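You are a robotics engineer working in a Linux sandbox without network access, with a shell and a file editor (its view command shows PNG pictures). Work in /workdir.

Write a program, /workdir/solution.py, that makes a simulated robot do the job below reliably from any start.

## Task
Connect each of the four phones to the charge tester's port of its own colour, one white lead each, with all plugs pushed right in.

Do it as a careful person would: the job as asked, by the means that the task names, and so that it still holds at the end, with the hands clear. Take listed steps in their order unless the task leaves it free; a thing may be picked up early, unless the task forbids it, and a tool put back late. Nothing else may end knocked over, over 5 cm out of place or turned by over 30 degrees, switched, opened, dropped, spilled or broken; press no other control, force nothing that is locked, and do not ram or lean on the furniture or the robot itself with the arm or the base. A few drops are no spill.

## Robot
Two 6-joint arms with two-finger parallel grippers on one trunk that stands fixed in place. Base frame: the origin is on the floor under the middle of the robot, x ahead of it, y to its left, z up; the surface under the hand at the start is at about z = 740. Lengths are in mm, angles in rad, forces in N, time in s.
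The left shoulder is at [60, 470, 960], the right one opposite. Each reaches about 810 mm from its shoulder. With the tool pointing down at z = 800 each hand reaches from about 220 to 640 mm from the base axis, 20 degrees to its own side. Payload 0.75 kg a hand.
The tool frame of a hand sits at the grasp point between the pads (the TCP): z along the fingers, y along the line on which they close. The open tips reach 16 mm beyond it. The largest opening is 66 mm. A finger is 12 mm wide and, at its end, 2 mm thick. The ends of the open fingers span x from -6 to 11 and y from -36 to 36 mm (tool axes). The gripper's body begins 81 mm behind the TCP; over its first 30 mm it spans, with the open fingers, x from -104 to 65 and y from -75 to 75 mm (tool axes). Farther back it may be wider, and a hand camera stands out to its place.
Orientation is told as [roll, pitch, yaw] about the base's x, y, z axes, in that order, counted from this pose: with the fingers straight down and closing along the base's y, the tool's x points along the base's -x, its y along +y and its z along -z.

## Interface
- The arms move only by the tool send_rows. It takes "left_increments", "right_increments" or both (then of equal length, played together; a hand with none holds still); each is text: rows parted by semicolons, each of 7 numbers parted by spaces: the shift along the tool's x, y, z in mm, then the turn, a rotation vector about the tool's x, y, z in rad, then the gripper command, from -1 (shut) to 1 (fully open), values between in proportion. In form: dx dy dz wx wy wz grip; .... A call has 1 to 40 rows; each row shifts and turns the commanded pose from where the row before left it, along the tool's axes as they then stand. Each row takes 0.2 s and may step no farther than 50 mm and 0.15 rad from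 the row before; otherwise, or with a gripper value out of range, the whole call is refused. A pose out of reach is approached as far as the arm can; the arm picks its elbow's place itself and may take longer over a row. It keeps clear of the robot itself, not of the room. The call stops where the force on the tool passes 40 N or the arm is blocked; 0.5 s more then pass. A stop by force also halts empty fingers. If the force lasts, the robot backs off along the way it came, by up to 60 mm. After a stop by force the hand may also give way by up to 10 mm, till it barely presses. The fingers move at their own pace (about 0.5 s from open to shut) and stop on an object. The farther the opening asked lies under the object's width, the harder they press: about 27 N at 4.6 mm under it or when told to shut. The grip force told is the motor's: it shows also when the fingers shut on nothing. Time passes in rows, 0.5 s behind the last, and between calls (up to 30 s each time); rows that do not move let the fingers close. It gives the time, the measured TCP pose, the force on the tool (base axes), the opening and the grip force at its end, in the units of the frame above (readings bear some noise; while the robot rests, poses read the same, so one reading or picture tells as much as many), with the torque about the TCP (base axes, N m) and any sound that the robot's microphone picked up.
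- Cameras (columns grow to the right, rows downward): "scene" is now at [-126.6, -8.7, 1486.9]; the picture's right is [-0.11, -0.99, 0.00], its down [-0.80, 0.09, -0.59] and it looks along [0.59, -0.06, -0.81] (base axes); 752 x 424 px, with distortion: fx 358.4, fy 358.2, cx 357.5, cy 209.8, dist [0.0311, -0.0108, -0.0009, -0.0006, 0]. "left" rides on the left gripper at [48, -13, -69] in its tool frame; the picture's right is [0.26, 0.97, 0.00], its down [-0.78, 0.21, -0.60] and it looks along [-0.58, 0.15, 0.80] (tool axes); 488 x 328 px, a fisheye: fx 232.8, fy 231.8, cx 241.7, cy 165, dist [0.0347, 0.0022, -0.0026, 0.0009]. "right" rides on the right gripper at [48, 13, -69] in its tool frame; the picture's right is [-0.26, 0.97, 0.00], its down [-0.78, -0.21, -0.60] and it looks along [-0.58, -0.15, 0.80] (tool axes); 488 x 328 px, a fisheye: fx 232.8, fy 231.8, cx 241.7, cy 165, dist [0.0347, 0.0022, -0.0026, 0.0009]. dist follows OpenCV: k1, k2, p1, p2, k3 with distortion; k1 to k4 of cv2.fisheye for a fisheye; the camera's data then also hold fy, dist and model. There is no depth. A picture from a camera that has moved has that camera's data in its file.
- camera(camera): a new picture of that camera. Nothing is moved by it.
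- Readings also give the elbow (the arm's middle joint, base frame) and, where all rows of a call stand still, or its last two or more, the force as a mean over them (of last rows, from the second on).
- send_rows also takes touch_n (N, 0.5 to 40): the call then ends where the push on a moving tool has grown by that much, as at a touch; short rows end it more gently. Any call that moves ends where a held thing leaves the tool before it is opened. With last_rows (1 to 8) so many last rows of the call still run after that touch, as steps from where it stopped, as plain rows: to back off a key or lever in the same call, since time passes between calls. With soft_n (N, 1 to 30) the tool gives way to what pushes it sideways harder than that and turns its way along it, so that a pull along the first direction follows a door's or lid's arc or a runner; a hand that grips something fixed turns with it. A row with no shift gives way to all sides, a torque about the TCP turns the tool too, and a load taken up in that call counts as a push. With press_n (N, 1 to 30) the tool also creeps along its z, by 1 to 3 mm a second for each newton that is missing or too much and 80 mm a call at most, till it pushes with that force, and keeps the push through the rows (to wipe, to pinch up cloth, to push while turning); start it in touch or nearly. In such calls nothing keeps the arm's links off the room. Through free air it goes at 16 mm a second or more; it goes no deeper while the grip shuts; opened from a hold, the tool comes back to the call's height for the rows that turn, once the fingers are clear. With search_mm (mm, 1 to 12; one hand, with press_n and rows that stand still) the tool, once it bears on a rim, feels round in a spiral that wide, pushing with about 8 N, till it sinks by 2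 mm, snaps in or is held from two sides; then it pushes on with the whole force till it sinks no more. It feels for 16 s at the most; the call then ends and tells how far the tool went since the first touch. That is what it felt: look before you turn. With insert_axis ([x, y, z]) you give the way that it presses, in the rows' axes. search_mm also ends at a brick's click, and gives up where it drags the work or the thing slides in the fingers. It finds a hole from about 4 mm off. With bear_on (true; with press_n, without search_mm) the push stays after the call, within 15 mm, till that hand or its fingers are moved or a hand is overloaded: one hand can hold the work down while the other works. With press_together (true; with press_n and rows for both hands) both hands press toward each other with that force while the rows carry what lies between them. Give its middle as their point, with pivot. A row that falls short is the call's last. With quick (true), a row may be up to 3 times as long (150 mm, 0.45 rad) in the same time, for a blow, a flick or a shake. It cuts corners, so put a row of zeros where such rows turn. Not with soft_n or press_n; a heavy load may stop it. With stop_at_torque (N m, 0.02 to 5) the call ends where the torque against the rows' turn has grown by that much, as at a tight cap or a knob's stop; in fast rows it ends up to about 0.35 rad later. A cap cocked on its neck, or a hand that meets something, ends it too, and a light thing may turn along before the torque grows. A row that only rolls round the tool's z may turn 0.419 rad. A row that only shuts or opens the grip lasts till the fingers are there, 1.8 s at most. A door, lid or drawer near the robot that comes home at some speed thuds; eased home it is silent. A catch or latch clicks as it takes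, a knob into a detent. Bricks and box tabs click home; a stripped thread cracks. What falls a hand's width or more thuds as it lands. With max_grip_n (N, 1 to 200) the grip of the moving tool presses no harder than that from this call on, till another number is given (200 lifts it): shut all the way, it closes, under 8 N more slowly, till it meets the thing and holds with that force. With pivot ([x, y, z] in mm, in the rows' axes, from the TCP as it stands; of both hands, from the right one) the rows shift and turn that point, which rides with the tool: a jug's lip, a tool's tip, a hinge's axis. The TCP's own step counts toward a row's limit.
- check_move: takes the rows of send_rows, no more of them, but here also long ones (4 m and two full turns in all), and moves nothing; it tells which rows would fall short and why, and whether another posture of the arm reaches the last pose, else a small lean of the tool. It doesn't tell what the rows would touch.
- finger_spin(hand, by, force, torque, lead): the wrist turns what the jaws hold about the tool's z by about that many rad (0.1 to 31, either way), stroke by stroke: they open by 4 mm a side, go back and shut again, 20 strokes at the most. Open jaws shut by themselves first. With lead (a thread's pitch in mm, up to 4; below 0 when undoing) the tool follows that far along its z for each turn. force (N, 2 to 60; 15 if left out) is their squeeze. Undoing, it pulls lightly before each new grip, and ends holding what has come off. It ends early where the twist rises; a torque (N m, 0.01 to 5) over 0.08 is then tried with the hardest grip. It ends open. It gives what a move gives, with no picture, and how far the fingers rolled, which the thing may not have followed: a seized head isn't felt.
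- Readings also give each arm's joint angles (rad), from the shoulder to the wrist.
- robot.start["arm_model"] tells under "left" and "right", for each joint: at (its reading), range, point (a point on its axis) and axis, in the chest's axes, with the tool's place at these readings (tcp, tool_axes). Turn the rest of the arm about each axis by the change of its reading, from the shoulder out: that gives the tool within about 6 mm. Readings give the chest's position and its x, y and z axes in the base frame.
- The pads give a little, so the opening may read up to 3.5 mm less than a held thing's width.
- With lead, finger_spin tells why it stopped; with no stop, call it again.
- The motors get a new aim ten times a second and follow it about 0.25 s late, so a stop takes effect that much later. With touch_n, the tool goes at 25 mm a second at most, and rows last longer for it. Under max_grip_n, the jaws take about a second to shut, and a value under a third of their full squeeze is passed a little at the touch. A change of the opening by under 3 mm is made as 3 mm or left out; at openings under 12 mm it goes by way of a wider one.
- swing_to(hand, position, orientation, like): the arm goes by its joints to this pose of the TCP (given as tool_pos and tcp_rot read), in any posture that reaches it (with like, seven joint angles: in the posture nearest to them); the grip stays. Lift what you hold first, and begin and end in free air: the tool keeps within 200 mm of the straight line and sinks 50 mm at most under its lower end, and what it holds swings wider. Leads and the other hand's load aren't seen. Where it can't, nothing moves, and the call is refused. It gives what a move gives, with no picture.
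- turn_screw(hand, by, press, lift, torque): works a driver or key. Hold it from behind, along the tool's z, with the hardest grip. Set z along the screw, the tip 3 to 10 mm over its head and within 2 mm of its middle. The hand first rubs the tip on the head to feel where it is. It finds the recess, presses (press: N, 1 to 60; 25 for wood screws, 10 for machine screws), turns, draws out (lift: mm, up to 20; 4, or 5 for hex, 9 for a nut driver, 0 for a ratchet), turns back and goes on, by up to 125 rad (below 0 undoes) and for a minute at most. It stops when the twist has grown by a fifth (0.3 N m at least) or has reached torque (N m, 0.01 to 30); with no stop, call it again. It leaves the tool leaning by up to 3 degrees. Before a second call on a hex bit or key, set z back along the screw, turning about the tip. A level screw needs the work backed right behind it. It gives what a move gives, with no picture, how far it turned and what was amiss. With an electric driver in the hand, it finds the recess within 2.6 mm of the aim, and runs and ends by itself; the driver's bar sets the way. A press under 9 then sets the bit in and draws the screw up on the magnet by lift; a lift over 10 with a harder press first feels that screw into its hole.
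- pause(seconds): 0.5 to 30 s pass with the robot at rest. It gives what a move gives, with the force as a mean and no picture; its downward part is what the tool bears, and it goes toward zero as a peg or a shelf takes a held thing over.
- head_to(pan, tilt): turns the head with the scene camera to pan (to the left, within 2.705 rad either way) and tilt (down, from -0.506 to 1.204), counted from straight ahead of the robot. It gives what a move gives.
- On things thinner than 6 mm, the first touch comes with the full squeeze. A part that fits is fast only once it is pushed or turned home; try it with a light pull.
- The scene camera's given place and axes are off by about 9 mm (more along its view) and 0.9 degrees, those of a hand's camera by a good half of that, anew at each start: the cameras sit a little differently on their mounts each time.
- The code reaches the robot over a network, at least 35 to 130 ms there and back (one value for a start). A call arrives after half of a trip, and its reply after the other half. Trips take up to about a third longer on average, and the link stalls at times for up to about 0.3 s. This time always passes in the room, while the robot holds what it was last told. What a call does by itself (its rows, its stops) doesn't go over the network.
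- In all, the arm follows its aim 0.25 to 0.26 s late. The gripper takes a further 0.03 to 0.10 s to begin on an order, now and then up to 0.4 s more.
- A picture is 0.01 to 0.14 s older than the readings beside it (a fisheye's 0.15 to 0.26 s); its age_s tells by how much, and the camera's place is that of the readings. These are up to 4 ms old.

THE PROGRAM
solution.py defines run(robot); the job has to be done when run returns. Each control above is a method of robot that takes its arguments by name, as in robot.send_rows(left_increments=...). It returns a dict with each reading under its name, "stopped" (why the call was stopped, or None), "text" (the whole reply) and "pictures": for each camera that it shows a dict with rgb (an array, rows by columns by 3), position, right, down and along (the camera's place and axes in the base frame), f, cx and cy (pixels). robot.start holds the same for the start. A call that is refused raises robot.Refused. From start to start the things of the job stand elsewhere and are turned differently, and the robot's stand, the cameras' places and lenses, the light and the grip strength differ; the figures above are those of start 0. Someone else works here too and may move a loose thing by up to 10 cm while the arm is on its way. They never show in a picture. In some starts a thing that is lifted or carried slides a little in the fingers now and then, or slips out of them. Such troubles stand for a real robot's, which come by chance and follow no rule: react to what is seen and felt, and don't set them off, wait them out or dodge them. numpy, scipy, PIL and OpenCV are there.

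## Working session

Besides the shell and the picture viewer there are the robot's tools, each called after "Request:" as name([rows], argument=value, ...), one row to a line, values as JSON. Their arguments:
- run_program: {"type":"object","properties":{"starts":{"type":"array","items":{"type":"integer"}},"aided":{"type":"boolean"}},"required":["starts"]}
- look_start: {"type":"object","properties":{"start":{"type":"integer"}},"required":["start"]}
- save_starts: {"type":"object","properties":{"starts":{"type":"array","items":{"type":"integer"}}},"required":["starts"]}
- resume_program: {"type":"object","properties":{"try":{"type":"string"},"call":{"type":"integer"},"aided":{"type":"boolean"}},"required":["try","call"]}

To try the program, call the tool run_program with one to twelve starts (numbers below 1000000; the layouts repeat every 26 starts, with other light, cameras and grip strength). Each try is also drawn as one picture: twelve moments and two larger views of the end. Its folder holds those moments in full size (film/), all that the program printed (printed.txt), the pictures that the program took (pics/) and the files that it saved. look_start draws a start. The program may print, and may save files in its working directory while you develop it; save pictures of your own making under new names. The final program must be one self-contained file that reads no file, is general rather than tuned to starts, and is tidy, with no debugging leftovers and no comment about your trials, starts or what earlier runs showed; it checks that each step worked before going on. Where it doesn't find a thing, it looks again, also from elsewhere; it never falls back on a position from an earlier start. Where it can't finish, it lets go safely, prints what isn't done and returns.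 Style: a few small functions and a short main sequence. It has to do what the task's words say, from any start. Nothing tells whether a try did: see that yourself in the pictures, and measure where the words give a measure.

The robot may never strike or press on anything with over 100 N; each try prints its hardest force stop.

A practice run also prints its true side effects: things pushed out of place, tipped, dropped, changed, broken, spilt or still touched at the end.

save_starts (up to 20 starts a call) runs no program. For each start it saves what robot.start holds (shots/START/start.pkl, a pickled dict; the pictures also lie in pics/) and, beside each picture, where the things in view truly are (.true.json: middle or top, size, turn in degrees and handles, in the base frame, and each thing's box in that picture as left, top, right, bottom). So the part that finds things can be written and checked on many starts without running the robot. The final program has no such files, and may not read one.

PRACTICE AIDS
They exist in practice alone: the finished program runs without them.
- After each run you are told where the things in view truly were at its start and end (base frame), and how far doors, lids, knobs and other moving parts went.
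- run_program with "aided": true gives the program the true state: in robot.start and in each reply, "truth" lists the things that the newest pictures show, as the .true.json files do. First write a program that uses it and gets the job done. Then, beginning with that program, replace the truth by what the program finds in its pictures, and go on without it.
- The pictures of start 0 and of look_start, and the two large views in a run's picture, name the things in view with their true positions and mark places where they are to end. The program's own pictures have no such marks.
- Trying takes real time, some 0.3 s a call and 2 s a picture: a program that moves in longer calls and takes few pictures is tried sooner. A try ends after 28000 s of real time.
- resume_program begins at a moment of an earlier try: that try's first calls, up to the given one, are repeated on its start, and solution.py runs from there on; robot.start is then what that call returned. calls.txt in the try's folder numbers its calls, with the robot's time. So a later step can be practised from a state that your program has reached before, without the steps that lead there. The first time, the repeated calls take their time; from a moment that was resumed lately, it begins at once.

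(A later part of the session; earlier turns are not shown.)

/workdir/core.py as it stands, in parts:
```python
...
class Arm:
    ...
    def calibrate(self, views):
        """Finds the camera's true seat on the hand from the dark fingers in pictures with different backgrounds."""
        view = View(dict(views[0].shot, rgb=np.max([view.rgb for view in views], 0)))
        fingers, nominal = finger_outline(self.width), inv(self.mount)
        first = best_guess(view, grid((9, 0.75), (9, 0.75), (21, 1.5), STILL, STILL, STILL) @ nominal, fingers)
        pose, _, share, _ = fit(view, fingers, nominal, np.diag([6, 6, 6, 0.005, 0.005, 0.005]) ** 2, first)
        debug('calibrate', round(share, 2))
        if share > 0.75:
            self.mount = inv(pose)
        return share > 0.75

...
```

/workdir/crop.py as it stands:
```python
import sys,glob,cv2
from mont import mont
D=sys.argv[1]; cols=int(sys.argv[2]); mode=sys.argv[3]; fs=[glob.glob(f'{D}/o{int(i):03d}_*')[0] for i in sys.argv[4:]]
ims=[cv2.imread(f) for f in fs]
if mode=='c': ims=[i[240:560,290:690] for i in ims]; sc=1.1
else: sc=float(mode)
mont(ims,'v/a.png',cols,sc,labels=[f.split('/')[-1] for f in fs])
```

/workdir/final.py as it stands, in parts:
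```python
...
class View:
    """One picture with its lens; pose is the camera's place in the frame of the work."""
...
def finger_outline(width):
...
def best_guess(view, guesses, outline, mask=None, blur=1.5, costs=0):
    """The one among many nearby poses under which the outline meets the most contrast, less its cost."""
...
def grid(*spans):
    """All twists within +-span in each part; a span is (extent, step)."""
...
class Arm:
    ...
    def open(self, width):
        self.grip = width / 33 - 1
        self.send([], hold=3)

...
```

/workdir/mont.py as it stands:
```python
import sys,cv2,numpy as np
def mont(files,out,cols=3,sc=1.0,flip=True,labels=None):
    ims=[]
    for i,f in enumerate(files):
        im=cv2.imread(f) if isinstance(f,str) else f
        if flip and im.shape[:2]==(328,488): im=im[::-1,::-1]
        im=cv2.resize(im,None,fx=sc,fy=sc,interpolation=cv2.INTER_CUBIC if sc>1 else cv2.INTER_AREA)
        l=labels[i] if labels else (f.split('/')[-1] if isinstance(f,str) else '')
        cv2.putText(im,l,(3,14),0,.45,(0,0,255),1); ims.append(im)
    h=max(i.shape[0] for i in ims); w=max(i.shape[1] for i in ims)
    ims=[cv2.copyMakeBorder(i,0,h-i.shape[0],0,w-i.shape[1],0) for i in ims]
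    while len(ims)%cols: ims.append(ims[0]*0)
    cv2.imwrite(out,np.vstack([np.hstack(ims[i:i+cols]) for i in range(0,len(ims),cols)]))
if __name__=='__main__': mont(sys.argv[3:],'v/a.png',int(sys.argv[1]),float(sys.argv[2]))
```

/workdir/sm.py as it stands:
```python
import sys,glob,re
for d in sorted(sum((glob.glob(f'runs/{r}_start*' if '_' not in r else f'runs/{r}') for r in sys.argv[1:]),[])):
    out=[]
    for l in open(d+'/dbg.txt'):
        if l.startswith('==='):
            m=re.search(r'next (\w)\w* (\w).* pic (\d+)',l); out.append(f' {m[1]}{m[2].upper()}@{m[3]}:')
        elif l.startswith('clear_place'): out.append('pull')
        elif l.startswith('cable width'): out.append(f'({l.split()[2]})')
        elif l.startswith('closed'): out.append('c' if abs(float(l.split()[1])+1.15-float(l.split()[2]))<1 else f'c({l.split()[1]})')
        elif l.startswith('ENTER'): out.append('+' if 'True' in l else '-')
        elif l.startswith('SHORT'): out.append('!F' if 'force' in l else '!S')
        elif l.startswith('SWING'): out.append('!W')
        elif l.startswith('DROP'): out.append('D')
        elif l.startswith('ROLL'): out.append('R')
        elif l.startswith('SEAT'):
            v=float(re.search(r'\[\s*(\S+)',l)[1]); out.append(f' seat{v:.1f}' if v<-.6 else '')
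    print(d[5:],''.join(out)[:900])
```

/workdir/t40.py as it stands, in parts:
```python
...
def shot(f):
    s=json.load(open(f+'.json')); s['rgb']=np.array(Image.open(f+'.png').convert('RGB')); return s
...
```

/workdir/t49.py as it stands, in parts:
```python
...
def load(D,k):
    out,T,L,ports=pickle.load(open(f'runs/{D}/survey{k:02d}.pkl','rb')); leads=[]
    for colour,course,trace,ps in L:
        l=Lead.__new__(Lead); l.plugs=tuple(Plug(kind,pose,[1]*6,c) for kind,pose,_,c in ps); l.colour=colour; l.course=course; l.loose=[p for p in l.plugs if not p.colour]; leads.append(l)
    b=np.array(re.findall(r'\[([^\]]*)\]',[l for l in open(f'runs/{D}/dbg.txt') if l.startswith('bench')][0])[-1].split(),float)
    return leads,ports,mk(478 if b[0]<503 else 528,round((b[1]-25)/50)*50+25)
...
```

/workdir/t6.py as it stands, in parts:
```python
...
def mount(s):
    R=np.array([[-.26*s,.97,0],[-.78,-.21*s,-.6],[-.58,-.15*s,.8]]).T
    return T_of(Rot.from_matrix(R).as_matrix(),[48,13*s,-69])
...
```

Request:
run_program(starts=[2025,2026,2027,2054,2031,2034,2036,2037,2042,2050], aided=true)

```text
start 2025: the program ran to its end; ended at 545 s after 455 calls; force stops 0; side effects: none; picture: runs/029_start2025/film.png
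truly, at the start (base frame, mm): charging lead middle [286.0, 294.0, 742.0]; small plug middle [391.0, 329.0, 744.0], turned -98.0 degrees; large plug middle [378.0, 230.0, 744.0], turned -98.0 degrees; charging lead middle [305.0, 126.0, 742.0]; small plug middle [403.0, 180.0, 744.0], turned -88.0 degrees; large plug middle [407.0, 80.0, 744.0], turned -88.0 degrees; charging lead middle [280.0, -27.0, 742.0]; small plug middle [334.0, -124.0, 744.0], turned -124.0 degrees; large plug middle [391.0, -42.0, 744.0], turned -124.0 degrees; charging lead middle [296.0, -192.0, 742.0]; small plug middle [352.0, -288.0, 744.0], turned -123.0 degrees; large plug middle [408.0, -205.0, 744.0], turned -123.0 degrees; green phone middle [546.0, 178.0, 769.0], turned -90.0 degrees; yellow phone middle [546.0, -128.0, 769.0], turned -90.0 degrees; red phone middle [546.0, 270.0, 769.0], turned -90.0 degrees; blue phone middle [546.0, -220.0, 769.0], turned -90.0 degrees
truly, at the end (base frame, mm): charging lead middle [373.0, 183.0, 756.0]; small plug middle [465.0, 270.0, 769.0], turned -90.0 degrees; large plug middle [466.0, 94.0, 772.0], turned -90.0 degrees; charging lead middle [373.0, 90.0, 755.0]; small plug middle [465.0, 178.0, 769.0], turned -90.0 degrees; large plug middle [466.0, 2.0, 772.0], turned -90.0 degrees; charging lead middle [373.0, -41.0, 754.0]; small plug middle [465.0, -128.0, 769.0], turned -90.0 degrees; large plug middle [466.0, 48.0, 772.0], turned -90.0 degrees; charging lead middle [373.0, -133.0, 755.0]; small plug middle [465.0, -220.0, 769.0], turned -90.0 degrees; large plug middle [466.0, -44.0, 772.0], turned -90.0 degrees; coin motor middle [326.0, -367.0, 753.0], turned -90.0 degrees; grilled earpiece middle [326.0, -409.0, 753.0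], turned -90.0 degrees; phone main board middle [408.0, -385.0, 753.0], turned -90.0 degrees; headphone module middle [326.0, -451.0, 753.0], turned -90.0 degrees
All four phones are connected.

start 2026: the program ran to its end; ended at 672 s after 565 calls; force stops 1, the hardest at 40 N; side effects: none; picture: runs/029_start2026/film.png
truly, at the start (base frame, mm): charging lead middle [266.0, 192.0, 742.0]; small plug middle [372.0, 225.0, 744.0], turned -100.0 degrees; large plug middle [356.0, 126.0, 744.0], turned -100.0 degrees; charging lead middle [281.0, -50.0, 742.0]; small plug middle [333.0, 48.0, 744.0], turned -55.0 degrees; large plug middle [392.0, -33.0, 744.0], turned -55.0 degrees; charging lead middle [314.0, -176.0, 742.0]; small plug middle [419.0, -211.0, 744.0], turned -82.0 degrees; large plug middle [406.0, -112.0, 744.0], turned -82.0 degrees; charging lead middle [330.0, -399.0, 742.0]; small plug middle [447.0, -406.0, 744.0], turned -59.0 degrees; large plug middle [397.0, -319.0, 744.0], turned -59.0 degrees; green phone middle [546.0, 78.0, 769.0], turned -90.0 degrees; red phone middle [546.0, 170.0, 769.0], turned -90.0 degrees; yellow phone middle [546.0, -228.0, 769.0], turned -90.0 degrees; blue phone middle [546.0, -320.0, 769.0], turned -90.0 degrees
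truly, at the end (base frame, mm): charging lead middle [373.0, 83.0, 755.0]; small plug middle [465.0, 170.0, 768.0], turned -90.0 degrees; large plug middle [466.0, -6.0, 772.0], turned -90.0 degrees; charging lead middle [373.0, -10.0, 755.0]; small plug middle [465.0, 78.0, 769.0], turned -90.0 degrees; large plug middle [466.0, -98.0, 772.0], turned -90.0 degrees; charging lead middle [373.0, -141.0, 754.0]; small plug middle [465.0, -228.0, 769.0], turned -90.0 degrees; large plug middle [466.0, -52.0, 772.0], turned -90.0 degrees; charging lead middle [374.0, -223.0, 755.0]; small plug middle [465.0, -320.0, 769.0], turned -90.0 degrees; large plug middle [466.0, -144.0, 772.0], turned -90.0 degrees; coin motor middle [326.0, -467.0, 753.0], turned -90.0 degrees; phone main board middle [408.0, -485.0, 753.0], turned -90.0 degrees; grilled earpiece middle [326.0, -509.0, 753.0], turned -90.0 degrees; blue phone middle [546.0, -320.0, 769.0], turned -90.0 degrees
All four phones are connected.

start 2027: the program ran to its end; ended at 764 s after 639 calls; force stops 0; side effects: none; picture: runs/029_start2027/film.png
truly, at the start (base frame, mm): charging lead middle [270.0, 179.0, 742.0]; small plug middle [363.0, 240.0, 744.0], turned -83.0 degrees; large plug middle [375.0, 141.0, 745.0], turned -85.0 degrees; charging lead middle [355.0, 113.0, 742.0]; small plug middle [466.0, 112.0, 744.0], turned -117.0 degrees; large plug middle [422.0, 23.0, 744.0], turned -117.0 degrees; charging lead middle [314.0, -100.0, 743.0]; small plug middle [402.0, -168.0, 744.0], turned -101.0 degrees; large plug middle [422.0, -71.0, 744.0], turned -101.0 degrees; charging lead middle [293.0, -127.0, 742.0]; small plug middle [371.0, -207.0, 744.0],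 turned -108.0 degrees; large plug middle [404.0, -112.0, 744.0], turned -108.0 degrees; coin motor middle [376.0, -417.0, 753.0], turned -90.0 degrees; yellow phone middle [596.0, -178.0, 769.0], turned -90.0 degrees; blue phone middle [596.0, -270.0, 769.0], turned -90.0 degrees; phone main board middle [458.0, -435.0, 753.0], turned -90.0 degrees
truly, at the end (base frame, mm): charging lead middle [423.0, 132.0, 755.0]; small plug middle [515.0, 220.0, 769.0], turned -90.0 degrees; large plug middle [516.0, 44.0, 772.0], turned -90.0 degrees; charging lead middle [423.0, 44.0, 754.0]; small plug middle [515.0, 128.0, 769.0], turned -90.0 degrees; large plug middle [516.0, -48.0, 772.0], turned -90.0 degrees; charging lead middle [423.0, -90.0, 757.0]; small plug middle [515.0, -178.0, 769.0], turned -90.0 degrees; large plug middle [516.0, -2.0, 772.0], turned -90.0 degrees; charging lead middle [423.0, -183.0, 755.0]; small plug middle [515.0, -270.0, 769.0], turned -90.0 degrees; large plug middle [516.0, -94.0, 772.0], turned -90.0 degrees; coin motor middle [376.0, -417.0, 753.0], turned -90.0 degrees; grilled earpiece middle [376.0, -459.0, 753.0], turned -90.0 degrees; phone main board middle [458.0, -435.0, 753.0], turned -90.0 degrees; headphone module middle [376.0, -501.0, 753.0], turned -90.0 degrees
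All four phones are connected.

start 2054: the program ran to its end; ended at 558 s after 473 calls; force stops 0; side effects: none; picture: runs/029_start2054/film.png
truly, at the start (base frame, mm): charging lead middle [255.0, 112.0, 742.0]; small plug middle [352.0, 166.0, 744.0], turned -88.0 degrees; large plug middle [357.0, 66.0, 744.0], turned -88.0 degrees; charging lead middle [312.0, -8.0, 743.0]; small plug middle [423.0, -2.0, 744.0], turned -114.0 degrees; large plug middle [384.0, -94.0, 744.0], turned -113.0 degrees; charging lead middle [284.0, -80.0, 742.0]; small plug middle [377.0, -140.0, 744.0], turned -96.0 degrees; large plug middle [389.0, -41.0, 744.0], turned -96.0 degrees; charging lead middle [303.0, -331.0, 742.0]; small plug middle [413.0, -343.0, 744.0], turned -69.0 degrees; large plug middle [379.0, -249.0, 744.0], turned -69.0 degrees; green phone middle [546.0, 128.0, 769.0], turned -90.0 degrees; red phone middle [546.0, 220.0, 769.0], turned -90.0 degrees; yellow phone middle [546.0, -178.0, 769.0], turned -90.0 degrees; blue phone middle [546.0, -270.0, 769.0], turned -90.0 degrees
truly, at the end (base frame, mm): charging lead middle [373.0, 132.0, 755.0]; small plug middle [465.0, 220.0, 769.0], turned -90.0 degrees; large plug middle [466.0, 44.0, 772.0], turned -90.0 degrees; charging lead middle [373.0, 39.0, 756.0]; small plug middle [465.0, 128.0, 769.0], turned -90.0 degrees; large plug middle [466.0, -48.0, 772.0], turned -90.0 degrees; charging lead middle [373.0, -91.0, 754.0]; small plug middle [465.0, -178.0, 769.0], turned -90.0 degrees; large plug middle [466.0, -2.0, 772.0], turned -90.0 degrees; charging lead middle [373.0, -183.0, 755.0]; small plug middle [465.0, -270.0, 769.0], turned -90.0 degrees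; large plug middle [466.0, -94.0, 772.0], turned -90.0 degrees; coin motor middle [326.0, -417.0, 753.0], turned -90.0 degrees; phone main board middle [408.0, -435.0, 753.0], turned -90.0 degrees; grilled earpiece middle [326.0, -459.0, 753.0], turned -90.0 degrees; headphone module middle [326.0, -501.0, 753.0], turned -90.0 degrees
All four phones are connected.

start 2031: the program ran to its end; ended at 528 s after 439 calls; force stops 0; side effects: none; picture: runs/029_start2031/film.png
truly, at the start (base frame, mm): charging lead middle [285.0, 205.0, 742.0]; small plug middle [377.0, 266.0, 744.0], turned -83.0 degrees; large plug middle [390.0, 167.0, 744.0], turned -83.0 degrees; charging lead middle [361.0, -84.0, 742.0]; small plug middle [447.0, -14.0, 744.0], turned -78.0 degrees; large plug middle [469.0, -112.0, 744.0], turned -78.0 degrees; charging lead middle [346.0, 34.0, 743.0]; small plug middle [411.0, -56.0, 745.0], turned -117.0 degrees; large plug middle [458.0, 32.0, 744.0], turned -117.0 degrees; charging lead middle [285.0, -279.0, 742.0]; small plug middle [394.0, -301.0, 744.0], turned -75.0 degrees; large plug middle [369.0, -204.0, 744.0], turned -75.0 degrees; green phone middle [596.0, 128.0, 769.0], turned -90.0 degrees; red phone middle [596.0, 220.0, 769.0], turned -90.0 degrees; coin motor middle [376.0, -417.0, 753.0], turned -90.0 degrees; yellow phone middle [596.0, -178.0, 769.0], turned -90.0 degrees
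truly, at the end (base frame, mm): charging lead middle [423.0, 133.0, 755.0]; small plug middle [515.0, 220.0, 769.0], turned -90.0 degrees; large plug middle [516.0, 44.0, 772.0], turned -90.0 degrees; charging lead middle [423.0, 38.0, 755.0]; small plug middle [515.0, 128.0, 769.0], turned -90.0 degrees; large plug middle [516.0, -48.0, 772.0], turned -90.0 degrees; charging lead middle [423.0, -90.0, 755.0]; small plug middle [515.0, -178.0, 769.0], turned -90.0 degrees; large plug middle [516.0, -2.0, 772.0], turned -90.0 degrees; charging lead middle [423.0, -183.0, 755.0]; small plug middle [515.0, -270.0, 769.0], turned -90.0 degrees; large plug middle [516.0, -94.0, 772.0], turned -90.0 degrees; coin motor middle [376.0, -417.0, 753.0], turned -90.0 degrees; grilled earpiece middle [376.0, -459.0, 753.0], turned -90.0 degrees; phone main board middle [458.0, -435.0, 753.0], turned -90.0 degrees; headphone module middle [376.0, -501.0, 753.0], turned -90.0 degrees
All four phones are connected.

start 2034: the program ran to its end; ended at 648 s after 544 calls; force stops 0; side effects: none; picture: runs/029_start2034/film.png
truly, at the start (base frame, mm): charging lead middle [359.0, 120.0, 742.0]; small plug middle [463.0, 159.0, 744.0], turned -96.0 degrees; large plug middle [453.0, 60.0, 744.0], turned -96.0 degrees; charging lead middle [335.0, -74.0, 743.0]; small plug middle [425.0, -9.0, 744.0], turned -81.0 degrees; large plug middle [442.0, -107.0, 744.0], turned -80.0 degrees; charging lead middle [334.0, -116.0, 742.0]; small plug middle [441.0, -149.0, 744.0], turned -80.0 degrees; large plug middle [424.0, -51.0, 744.0], turned -80.0 degrees; charging lead middle [325.0, -307.0, 742.0]; small plug middle [427.0, -351.0, 744.0],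 turned -87.0 degrees; large plug middle [422.0, -251.0, 744.0], turned -87.0 degrees; green phone middle [596.0, 128.0, 769.0], turned -90.0 degrees; yellow phone middle [596.0, -178.0, 769.0], turned -90.0 degrees; red phone middle [596.0, 220.0, 769.0], turned -90.0 degrees; coin motor middle [376.0, -417.0, 753.0], turned -90.0 degrees
truly, at the end (base frame, mm): charging lead middle [423.0, 131.0, 755.0]; small plug middle [515.0, 220.0, 769.0], turned -90.0 degrees; large plug middle [516.0, 44.0, 772.0], turned -90.0 degrees; charging lead middle [423.0, 39.0, 756.0]; small plug middle [515.0, 128.0, 769.0], turned -90.0 degrees; large plug middle [516.0, -48.0, 772.0], turned -90.0 degrees; charging lead middle [423.0, -91.0, 754.0]; small plug middle [515.0, -178.0, 769.0], turned -90.0 degrees; large plug middle [516.0, -2.0, 772.0], turned -90.0 degrees; charging lead middle [423.0, -183.0, 755.0]; small plug middle [515.0, -270.0, 769.0], turned -90.0 degrees; large plug middle [516.0, -94.0, 772.0], turned -90.0 degrees; coin motor middle [376.0, -417.0, 753.0], turned -90.0 degrees; grilled earpiece middle [376.0, -459.0, 753.0], turned -90.0 degrees; phone main board middle [458.0, -435.0, 753.0], turned -90.0 degrees; headphone module middle [376.0, -501.0, 753.0], turned -90.0 degrees
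All four phones are connected.

start 2036: the program ran to its end; ended at 31 s after 28 calls; force stops 0; side effects: none; picture: runs/029_start2036/film.png
truly, at the start (base frame, mm): charging lead middle [265.0, 20.0, 742.0]; small plug middle [323.0, 114.0, 744.0], turned -59.0 degrees; large plug middle [377.0, 30.0, 745.0], turned -59.0 degrees; charging lead middle [364.0, 37.0, 742.0]; small plug middle [472.0, 61.0, 744.0], turned -104.0 degrees; large plug middle [449.0, -36.0, 744.0], turned -104.0 degrees; charging lead middle [356.0, -132.0, 742.0]; small plug middle [438.0, -207.0, 744.0], turned -106.0 degrees; large plug middle [467.0, -112.0, 744.0], turned -106.0 degrees; charging lead middle [367.0, -327.0, 742.0]; small plug middle [472.0, -360.0, 744.0], turned -81.0 degrees; large plug middle [458.0, -262.0, 744.0], turned -81.0 degrees; coin motor middle [376.0, -467.0, 753.0], turned -90.0 degrees; yellow phone middle [596.0, -228.0, 769.0], turned -90.0 degrees; blue phone middle [596.0, -320.0, 769.0], turned -90.0 degrees; grilled earpiece middle [376.0, -509.0, 753.0], turned -90.0 degrees
truly, at the end (base frame, mm): charging lead middle [265.0, 20.0, 742.0]; small plug middle [323.0, 114.0, 744.0], turned -59.0 degrees; large plug middle [377.0, 30.0, 745.0], turned -59.0 degrees; charging lead middle [364.0, 37.0, 742.0]; small plug middle [472.0, 61.0, 744.0], turned -104.0 degrees; large plug middle [449.0, -36.0, 744.0], turned -104.0 degrees; charging lead middle [356.0, -132.0, 742.0]; small plug middle [438.0, -207.0, 744.0], turned -106.0 degrees; large plug middle [467.0, -112.0, 744.0], turned -106.0 degrees; charging lead middle [367.0, -327.0, 742.0]; small plug middle [472.0, -360.0, 744.0], turned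 -81.0 degrees; large plug middle [458.0, -262.0, 744.0], turned -81.0 degrees; coin motor middle [376.0, -467.0, 753.0], turned -90.0 degrees; grilled earpiece middle [376.0, -509.0, 753.0], turned -90.0 degrees; phone main board middle [458.0, -485.0, 753.0], turned -90.0 degrees; headphone module middle [376.0, -551.0, 753.0], turned -90.0 degrees
Stopped early: the right camera does not find the tester
Not connected: red, yellow, green, blue

start 2037: the program ran to its end; ended at 534 s after 459 calls; force stops 0; side effects: none; picture: runs/029_start2037/film.png
truly, at the start (base frame, mm): charging lead middle [323.0, 341.0, 742.0]; small plug middle [432.0, 362.0, 744.0], turned -106.0 degrees; large plug middle [406.0, 266.0, 744.0], turned -106.0 degrees; charging lead middle [368.0, 204.0, 742.0]; small plug middle [479.0, 205.0, 744.0], turned -116.0 degrees; large plug middle [436.0, 115.0, 744.0], turned -116.0 degrees; charging lead middle [354.0, 18.0, 743.0]; small plug middle [454.0, -29.0, 744.0], turned -88.0 degrees; large plug middle [452.0, 71.0, 744.0], turned -88.0 degrees; charging lead middle [315.0, -10.0, 742.0]; small plug middle [394.0, -88.0, 744.0], turned -108.0 degrees; large plug middle [426.0, 7.0, 744.0], turned -108.0 degrees; red phone middle [596.0, 320.0, 769.0], turned -90.0 degrees; green phone middle [596.0, 228.0, 769.0], turned -90.0 degrees; yellow phone middle [596.0, -78.0, 769.0], turned -90.0 degrees; coin motor middle [376.0, -317.0, 753.0], turned -90.0 degrees
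truly, at the end (base frame, mm): charging lead middle [423.0, 232.0, 756.0]; small plug middle [515.0, 320.0, 769.0], turned -90.0 degrees; large plug middle [516.0, 144.0, 772.0], turned -90.0 degrees; charging lead middle [423.0, 141.0, 756.0]; small plug middle [515.0, 228.0, 769.0], turned -90.0 degrees; large plug middle [516.0, 52.0, 773.0], turned -91.0 degrees; charging lead middle [422.0, 10.0, 758.0]; small plug middle [515.0, -78.0, 769.0], turned -90.0 degrees; large plug middle [516.0, 98.0, 772.0], turned -90.0 degrees; charging lead middle [423.0, -79.0, 755.0]; small plug middle [515.0, -170.0, 769.0], turned -90.0 degrees; large plug middle [516.0, 6.0, 773.0], turned -92.0 degrees; coin motor middle [376.0, -317.0, 753.0], turned -90.0 degrees; grilled earpiece middle [376.0, -359.0, 753.0], turned -90.0 degrees; headphone module middle [376.0, -401.0, 753.0], turned -90.0 degrees; square camera middle [376.0, -443.0, 754.0], turned -90.0 degrees
All four phones are connected.

start 2042: the program ran to its end; ended at 548 s after 455 calls; force stops 0; side effects: none; picture: runs/029_start2042/film.png
truly, at the start (base frame, mm): charging lead middle [357.0, 117.0, 742.0]; small plug middle [461.0, 156.0, 744.0], turned -96.0 degrees; large plug middle [452.0, 56.0, 744.0], turned -96.0 degrees; charging lead middle [369.0, -90.0, 743.0]; small plug middle [449.0, -13.0, 744.0], turned -75.0 degrees; large plug middle [479.0, -108.0, 744.0], turned -72.0 degrees; charging lead middle [366.0, -84.0, 744.0]; small plug middle [450.0, -154.0, 744.0], turned -101.0 degrees; large plug middle [475.0, -56.0, 744.0], turned -102.0 degrees; charging lead middle [341.0, -254.0, 742.0]; small plug middle [415.0, -336.0, 744.0], turned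 -112.0 degrees; large plug middle [453.0, -244.0, 744.0], turned -112.0 degrees; green phone middle [596.0, 128.0, 769.0], turned -90.0 degrees; red phone middle [596.0, 220.0, 769.0], turned -90.0 degrees; yellow phone middle [596.0, -178.0, 769.0], turned -90.0 degrees; coin motor middle [376.0, -417.0, 753.0], turned -90.0 degrees
truly, at the end (base frame, mm): charging lead middle [423.0, 131.0, 755.0]; small plug middle [515.0, 220.0, 769.0], turned -90.0 degrees; large plug middle [516.0, 44.0, 772.0], turned -90.0 degrees; charging lead middle [423.0, 39.0, 755.0]; small plug middle [515.0, 128.0, 769.0], turned -90.0 degrees; large plug middle [516.0, -48.0, 772.0], turned -90.0 degrees; charging lead middle [423.0, -92.0, 755.0]; small plug middle [515.0, -178.0, 769.0], turned -90.0 degrees; large plug middle [516.0, -2.0, 772.0], turned -90.0 degrees; charging lead middle [423.0, -182.0, 755.0]; small plug middle [515.0, -270.0, 769.0], turned -90.0 degrees; large plug middle [516.0, -94.0, 772.0], turned -90.0 degrees; coin motor middle [376.0, -417.0, 753.0], turned -90.0 degrees; grilled earpiece middle [376.0, -459.0, 753.0], turned -90.0 degrees; phone main board middle [458.0, -435.0, 753.0], turned -90.0 degrees; headphone module middle [376.0, -501.0, 753.0], turned -90.0 degrees
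All four phones are connected.

start 2050: the program ran to its end; ended at 524 s after 452 calls; force stops 0; side effects: none; picture: runs/029_start2050/film.png
truly, at the start (base frame, mm): charging lead middle [259.0, 56.0, 741.0]; small plug middle [339.0, 133.0, 744.0], turned -73.0 degrees; large plug middle [369.0, 38.0, 745.0], turned -74.0 degrees; charging lead middle [348.0, -30.0, 742.0]; small plug middle [459.0, -22.0, 744.0], turned -113.0 degrees; large plug middle [421.0, -115.0, 744.0], turned -112.0 degrees; charging lead middle [325.0, -113.0, 743.0]; small plug middle [429.0, -164.0, 744.0], turned -88.0 degrees; large plug middle [419.0, -61.0, 744.0], turned -94.0 degrees; charging lead middle [362.0, -359.0, 742.0]; small plug middle [425.0, -451.0, 744.0], turned -119.0 degrees; large plug middle [474.0, -364.0, 744.0], turned -119.0 degrees; green phone middle [596.0, 28.0, 769.0], turned -90.0 degrees; red phone middle [596.0, 120.0, 769.0], turned -90.0 degrees; yellow phone middle [596.0, -278.0, 769.0], turned -90.0 degrees; phone main board middle [458.0, -535.0, 753.0], turned -90.0 degrees
truly, at the end (base frame, mm): charging lead middle [423.0, 32.0, 755.0]; small plug middle [515.0, 120.0, 769.0], turned -90.0 degrees; large plug middle [516.0, -56.0, 771.0], turned -90.0 degrees; charging lead middle [423.0, -61.0, 754.0]; small plug middle [515.0, 28.0, 769.0], turned -90.0 degrees; large plug middle [516.0, -148.0, 772.0], turned -90.0 degrees; charging lead middle [423.0, -190.0, 757.0]; small plug middle [515.0, -278.0, 769.0], turned -90.0 degrees; large plug middle [516.0, -102.0, 772.0], turned -90.0 degrees; charging lead middle [423.0, -283.0, 755.0]; small plug middle [515.0, -370.0, 769.0], turned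 -90.0 degrees; large plug middle [516.0, -194.0, 772.0], turned -90.0 degrees; coin motor middle [376.0, -517.0, 753.0], turned -90.0 degrees; grilled earpiece middle [376.0, -559.0, 753.0], turned -90.0 degrees; phone main board middle [458.0, -535.0, 753.0], turned -90.0 degrees; clamp knob middle [568.0, 420.0, 750.0], turned -90.0 degrees
All four phones are connected.
```

```bash
cd /workdir; python sm.py 029; cat runs/029_start2036/dbg.txt | cut -c1-150; P=runs/029_start2036/pics; python mont.py 3 1.1 $(ls $P/*_right.png)
```

```text
029_start2025  yS@1:c+ yL@6:c+ gS@11:c+ gL@16:c+ rS@21:c+ rL@26:c+ bS@31:c+ bL@36:pull(2.9) bL@38:c+
029_start2026  yS@1:pull!F(11.6) yS@2:pull(2.2) yS@4:c!S yS@7:c+ yL@12:c+ gS@17:c+ gL@22:c+ rS@27:c+ rL@32:c+ bS@37:pull(2.6) bS@39:c+ bL@44:pull(2.3) bL@46:c+
029_start2027  bL@1:pull(2.4) gS@3:c+ gL@8:pull(2.4) gL@10:c+ bL@15:c+ bS@20:pull(2.4) bS@22:c+ yS@27:pull(1.9) yS@29:c- yS@35:c+ yL@40:c+ rS@45:pull(1.1) rS@47:c+ rL@52:c+
029_start2031  gL@1:c+ gS@6:c+ bS@11:c+ bL@16:c+ yL@21:pull(1.5) yL@23:c+ yS@28:c+ rS@33:c+ rL@38:c+
029_start2034  rL@1:c+ rS@6:c+ yS@11:pull(2.0) yS@13:c+ yL@18:c--- yL@27:c+ gL@32:c+ gS@37:c+ bS@42:c+ bL@47:c+
029_start2036 
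029_start2037  gS@1:pull(2.5) gS@3:c+ gL@8:c+ yL@13:c+ yS@18:c+ rS@23:c+ rL@28:c+ bL@33:c+ bS@38:c+
029_start2042  gL@1:pull(2.2) rL@3:c+ rS@8:c+ gL@13:c+ gS@18:c+ bS@23:c+ bL@28:c+ yS@33:c+ yL@38:c+
029_start2050  gL@1:c+ gS@6:c+ bS@11:c+ bL@16:pull(2.6) bL@18:c+ yL@23:c+ yS@28:c+ rS@33:c+ rL@38:c+
029_start2054  yS@1:pull(2.2) rL@3:c+ rS@8:c+ yS@13:c+ yL@18:c+ gL@23:c+ gS@28:c+ bS@33:c+ bL@38:c+
bench 2.05 0.83 701 [0.43 0.36 0.22 0.38] {'red': 245, 'yellow': -153, 'green': 153, 'blue': -245} [514.29 -70.14 742.16   0.     0.02  -0.01]
calibrate 1.0
left look 0.91 308 [-12.44   2.86   3.42   0.05  -0.65  -0.64]
left look 0.9 260 [-0.08 -0.42 -0.32 -0.03  0.07 -0.07]
left look 0.92 278 [-0.53 -0.22  0.75 -0.16  0.06  0.12]
left look 0.96 363 [ 0.05 -0.5  -0.59 -0.05  0.02 -0.02]
calibrate 0.51
calibrate 0.51
calibrate 0.52
calibrate 0.52
```

View /workdir/v/a.png

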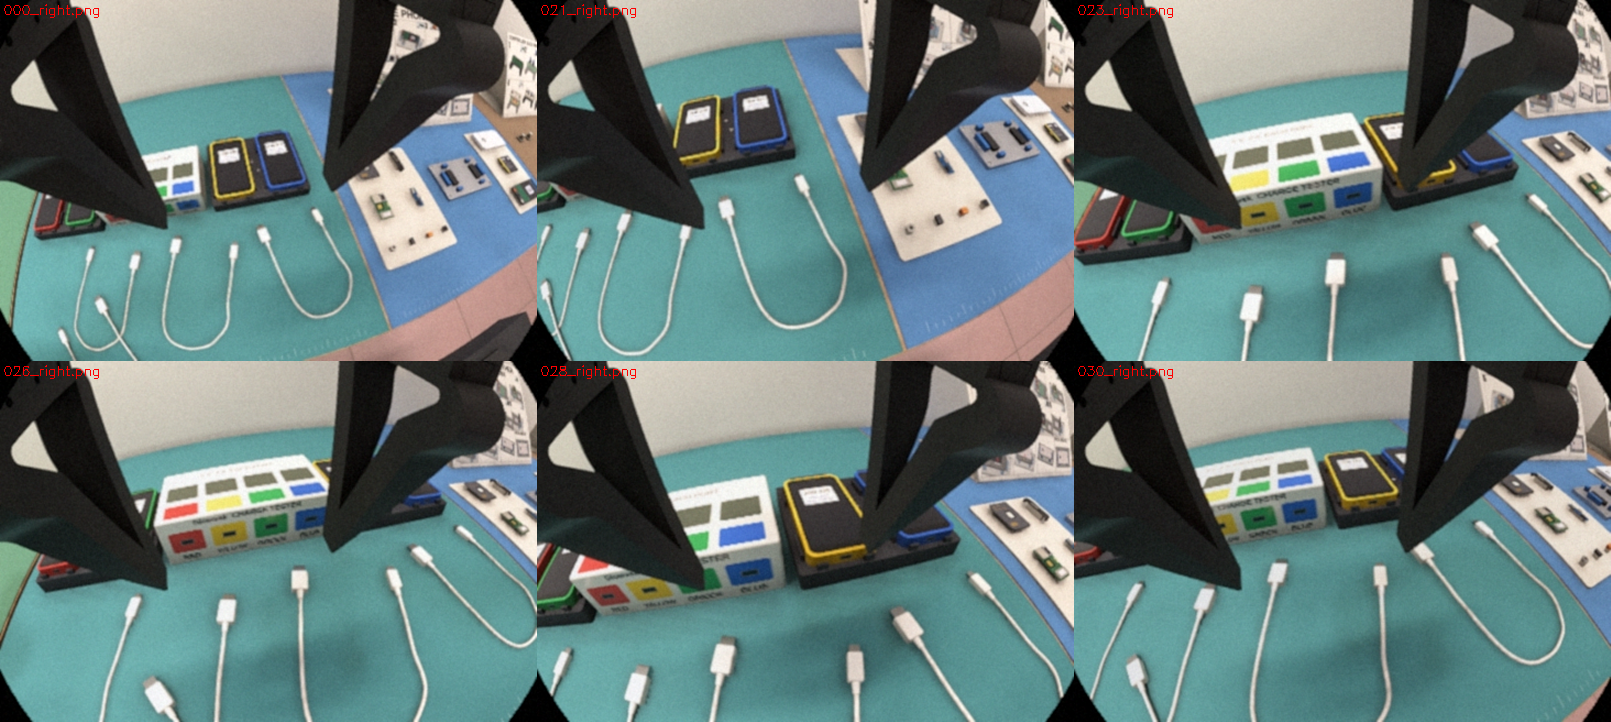

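```bash
cd /workdir && cat > t50.py <<'E'
from t31 import *
import t31,time
t31.__dict__['debug']=lambda *a:0
def cal(view,nominal,spans):
    fingers=finger_outline(66)
    first=best_guess(view, grid(*spans, STILL, STILL, STILL) @ nominal, fingers)
    pose,_,share,_=fit(view, fingers, nominal, np.diag([6, 6, 6, 0.005, 0.005, 0.005]) ** 2, first)
    return (pose@inv(nominal))[:3,3],share
if __name__=='__main__':
  R=[]
  for d in sorted(glob.glob('shots/*'),key=lambda s:int(s.split('/')[1])):
    class Rb: start=pickle.load(open(d+'/start.pkl','rb'))
    for side in ('left','right'):
        a=Arm(Rb,side); v=View(Rb.start['pictures'][side]); n=inv(a.mount)
        o1,s1=cal(v,n,((9,.75),(9,.75),(21,1.5)))
        o2,s2=cal(v,n,((16,1),(16,1),(32,2))) if s1<.8 else (o1,s1)
        R.append((int(d[6:]),side=='right',*o1,s1,*o2,s2,*a.mount[:3,3],v.shot['f']))
  R=np.array(R); pickle.dump(R,open('/tmp/cal.pkl','wb'))
  print(np.percentile(R[:,6:],[0,2,10,50,90,98,100],axis=0)); print(R[R[:,5]<.8])
E
time python t50.py
```

```text
[[ -8.9   -6.63 -15.66   0.83  45.54 -13.17 -70.91 232.8 ]
 [ -6.34  -4.54 -12.58   0.87  45.91 -13.03 -70.82 232.8 ]
 [ -4.42  -2.69  -8.4    0.92  46.6  -12.87 -70.62 232.8 ]
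 [ -0.61   0.33   0.6    0.98  47.87  -0.38 -69.8  232.8 ]
 [  3.35   4.75   8.99   0.99  49.24  13.95 -69.39 232.8 ]
 [  5.24   6.55  12.42   1.    49.6   14.37 -69.02 232.8 ]
 [ 10.39   9.59  16.29   1.    49.95  14.98 -67.28 232.8 ]]
[[2036.      1.      9.73    7.27    9.58    0.55   10.39    7.72    4.42    0.95   46.29   13.61  -69.67  232.8 ]]
real	1m20.195s
user	1m12.299s
sys	0m5.251s
```

```bash
cd /workdir && sed -i 's/grid((9, 0.75), (9, 0.75), (21, 1.5), STILL/grid((16, 1), (16, 1), (28, 2), STILL/' core.py && sed -i 's/o1,s1=cal(v,n,((9,.75),(9,.75),(21,1.5)))/o1,s1=cal(v,n,((16,1),(16,1),(28,2)))/' t50.py && python t50.py; sed -n '/pic 1$/,/pic 7$/p' runs/029_start2026/dbg.txt | grep -v "look 0.[6-9]" | cut -c1-175; python crop.py runs/029_start2026 3 0.55 1 2 3 4 5 6
```

```text
[[ -8.91  -6.62 -15.65   0.83  45.54 -13.17 -70.91 232.8 ]
 [ -6.35  -4.54 -12.58   0.87  45.91 -13.03 -70.82 232.8 ]
 [ -4.44  -2.69  -8.41   0.92  46.6  -12.87 -70.62 232.8 ]
 [ -0.62   0.34   0.6    0.98  47.87  -0.38 -69.8  232.8 ]
 [  3.34   4.74   8.99   0.99  49.24  13.95 -69.39 232.8 ]
 [  5.24   6.55  12.42   1.    49.6   14.37 -69.02 232.8 ]
 [ 10.39   9.59  16.29   1.    49.95  14.98 -67.28 232.8 ]]
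[]
=== order ['yellow', 'green', 'red', 'blue'] blocking [(1, 'large')] next yellow small [] pic 1
clear_place [-85.4   42.49] -> [-72.13  57.96] slack 0 [0. 0. 0. 0. 0. 0. 0. 0. 0. 0. 0.]
grip right 0.3 0.25 [0.29 0.32]
steer [ 0.79 -0.21  0.07] [-0.22  0.05 -0.38] [ 1.  8.  5.  6. -6.  0.] [  0.  52.  11.  -4. -64.   8.] [ 0.4 -0.1  2.2]
steer [ 1.8   1.22 -0.62] [ 0.02 -0.41  0.01] [ 2. 13. -1. -6. -8. 10.] [ -0.  25.  -7. -11. -13.  16.] [-4.3 -4.4  7.4]
steer [ 1.84  0.75 -0.68] [ 0.35  0.19 -0.12] [ -3.  17.  -6.   6. -12.  -1.] [  1.   5.  -6. -12.  -2.  10.] [ -8.7 -10.7  10.6]
steer [ 1.62  0.43 -0.59] [ 0.15 -0.02 -0.22] [ -6.  21. -10.   7. -13.  -0.] [ -5.   4.  -5.  12.  -4. -11.] [-10.4 -12.3  17.9]
SHORT ['stopped in row 1 (right hand): the force on the tool passed its limit at 40 N (the readings are from after the stop); the commanded pose is now the measured one']
cable width 11.6 [-1.5 -2.   1.2]
SURVEY 1 0 [(None, 2, -1, [[-72, -36], [-57, -135]]), (None, 2, 0, [[-84, 41], [-142, 124]]), (None, 2, 0, [[-120, 200], [-104, 299]]), (None, 3, 1, [[-80, -244], [-28, -330]]
=== order ['yellow', 'green', 'red', 'blue'] blocking [(1, 'large')] next yellow small ['pull'] pic 2
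clear_place [-84.1   41.42] -> [-92.13  67.96] slack 0 [0. 0. 0. 0. 0. 0. 0. 0. 0. 0. 0.]
grip right 0.3 0.25 [0.28 0.32]
steer [1.57 2.28 3.78] [ 0.56 -0.19 -0.09] [-2. 12. -7. -1. -2.  3.] [ -2.  62.  -5. -18. -43.  21.] [-3.6 -5.   1.4]
steer [ 0.22 -0.49  0.92] [ 0.55 -0.22 -0.01] [ -2.  11. -10.   1.   8.   1.] [  0.   0. -18.   7.  24.  -4.] [-4.1 -4.7  1.9]
steer [-0.47 -2.64 -2.89] [-0.04  0.02 -0.2 ] [-4. 12.  1. -3. -3.  8.] [ -2.  16.  11.  -8. -37.  10.] [-0.7  0.4  1.8]
steer [-1.47 -1.44 -1.69] [-0.26  0.16 -0.1 ] [-2. 13.  5. -5. -2. 12.] [ -2.   1.  11.  -5. -10.   7.] [0.3 1.7 1.9]
steer [-1.1  -0.37 -0.6 ] [-0.16  0.23 -0.05] [-2. 14.  5. -1.  2. 10.] [ 1.  1.  4. -2.  1.  4.] [0.4 1.2 7.5]
cable width 2.2 [-0.6 -2.8  6.6]
SURVEY 2 0 [(None, 2, -1, [[-71, -37], [-57, -135]]), (None, 2, 0, [[-92, 67], [-142, 124]]), (None, 2, 0, [[-120, 200], [-104, 299]]), (None, 3, 1, [[-81, -244], [-28, -330]]
=== order ['yellow', 'green', 'blue', 'red'] blocking [] next yellow small ['pull', 'pull'] pic 4
grip right 0.29 0.25 [0.22 0.29]
refit small 0.98 [-0.06 -0.43 -0.32 -0.09  0.03 -0.59] [ -45.49 -134.04    3.79   -0.59    0.08    8.25]
steer [ 0.49 -1.79  0.07] [-0.1   0.06 -0.09] [-6. 11.  7. -7. -2.  5.] [ -4.  49.  10. -32. -38.  40.] [1.  1.4 1.5]
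refit small 0.98 [-0.25  0.1   0.11 -0.31  0.64 -0.2 ] [ -45.74 -133.98    3.9    -0.94    0.69    8.05]
steer [0.69 0.83 0.62] [-0.02  0.03 -0.32] [-5. 12.  2. -6.  5. 10.] [ -3.  26.   0. -16. -22.  20.] [0.  1.2 2.4]
closed 11.0 12
refit small 0.64 [-0.56 -0.06  0.43 -0.19 -0.28  0.02] [ -46.06 -134.9     4.26   -1.16    0.38    8.04]
SHORT ['stopped in row 3 (right hand): the held thing left the tool; the commanded pose is now the measured one']
SURVEY 3 0 [(None, 2, 0, [[-71, -37], [-62, -129]]), (None, 2, 0, [[-92, 67], [-142, 123]]), (None, 2, 0, [[-120, 200], [-104, 299]]), (None, 3, 1, [[-80, -244], [-28, -330]])
=== order ['yellow', 'green', 'red', 'blue'] blocking [] next yellow small ['pull', 'pull', 'connect'] pic 7
```

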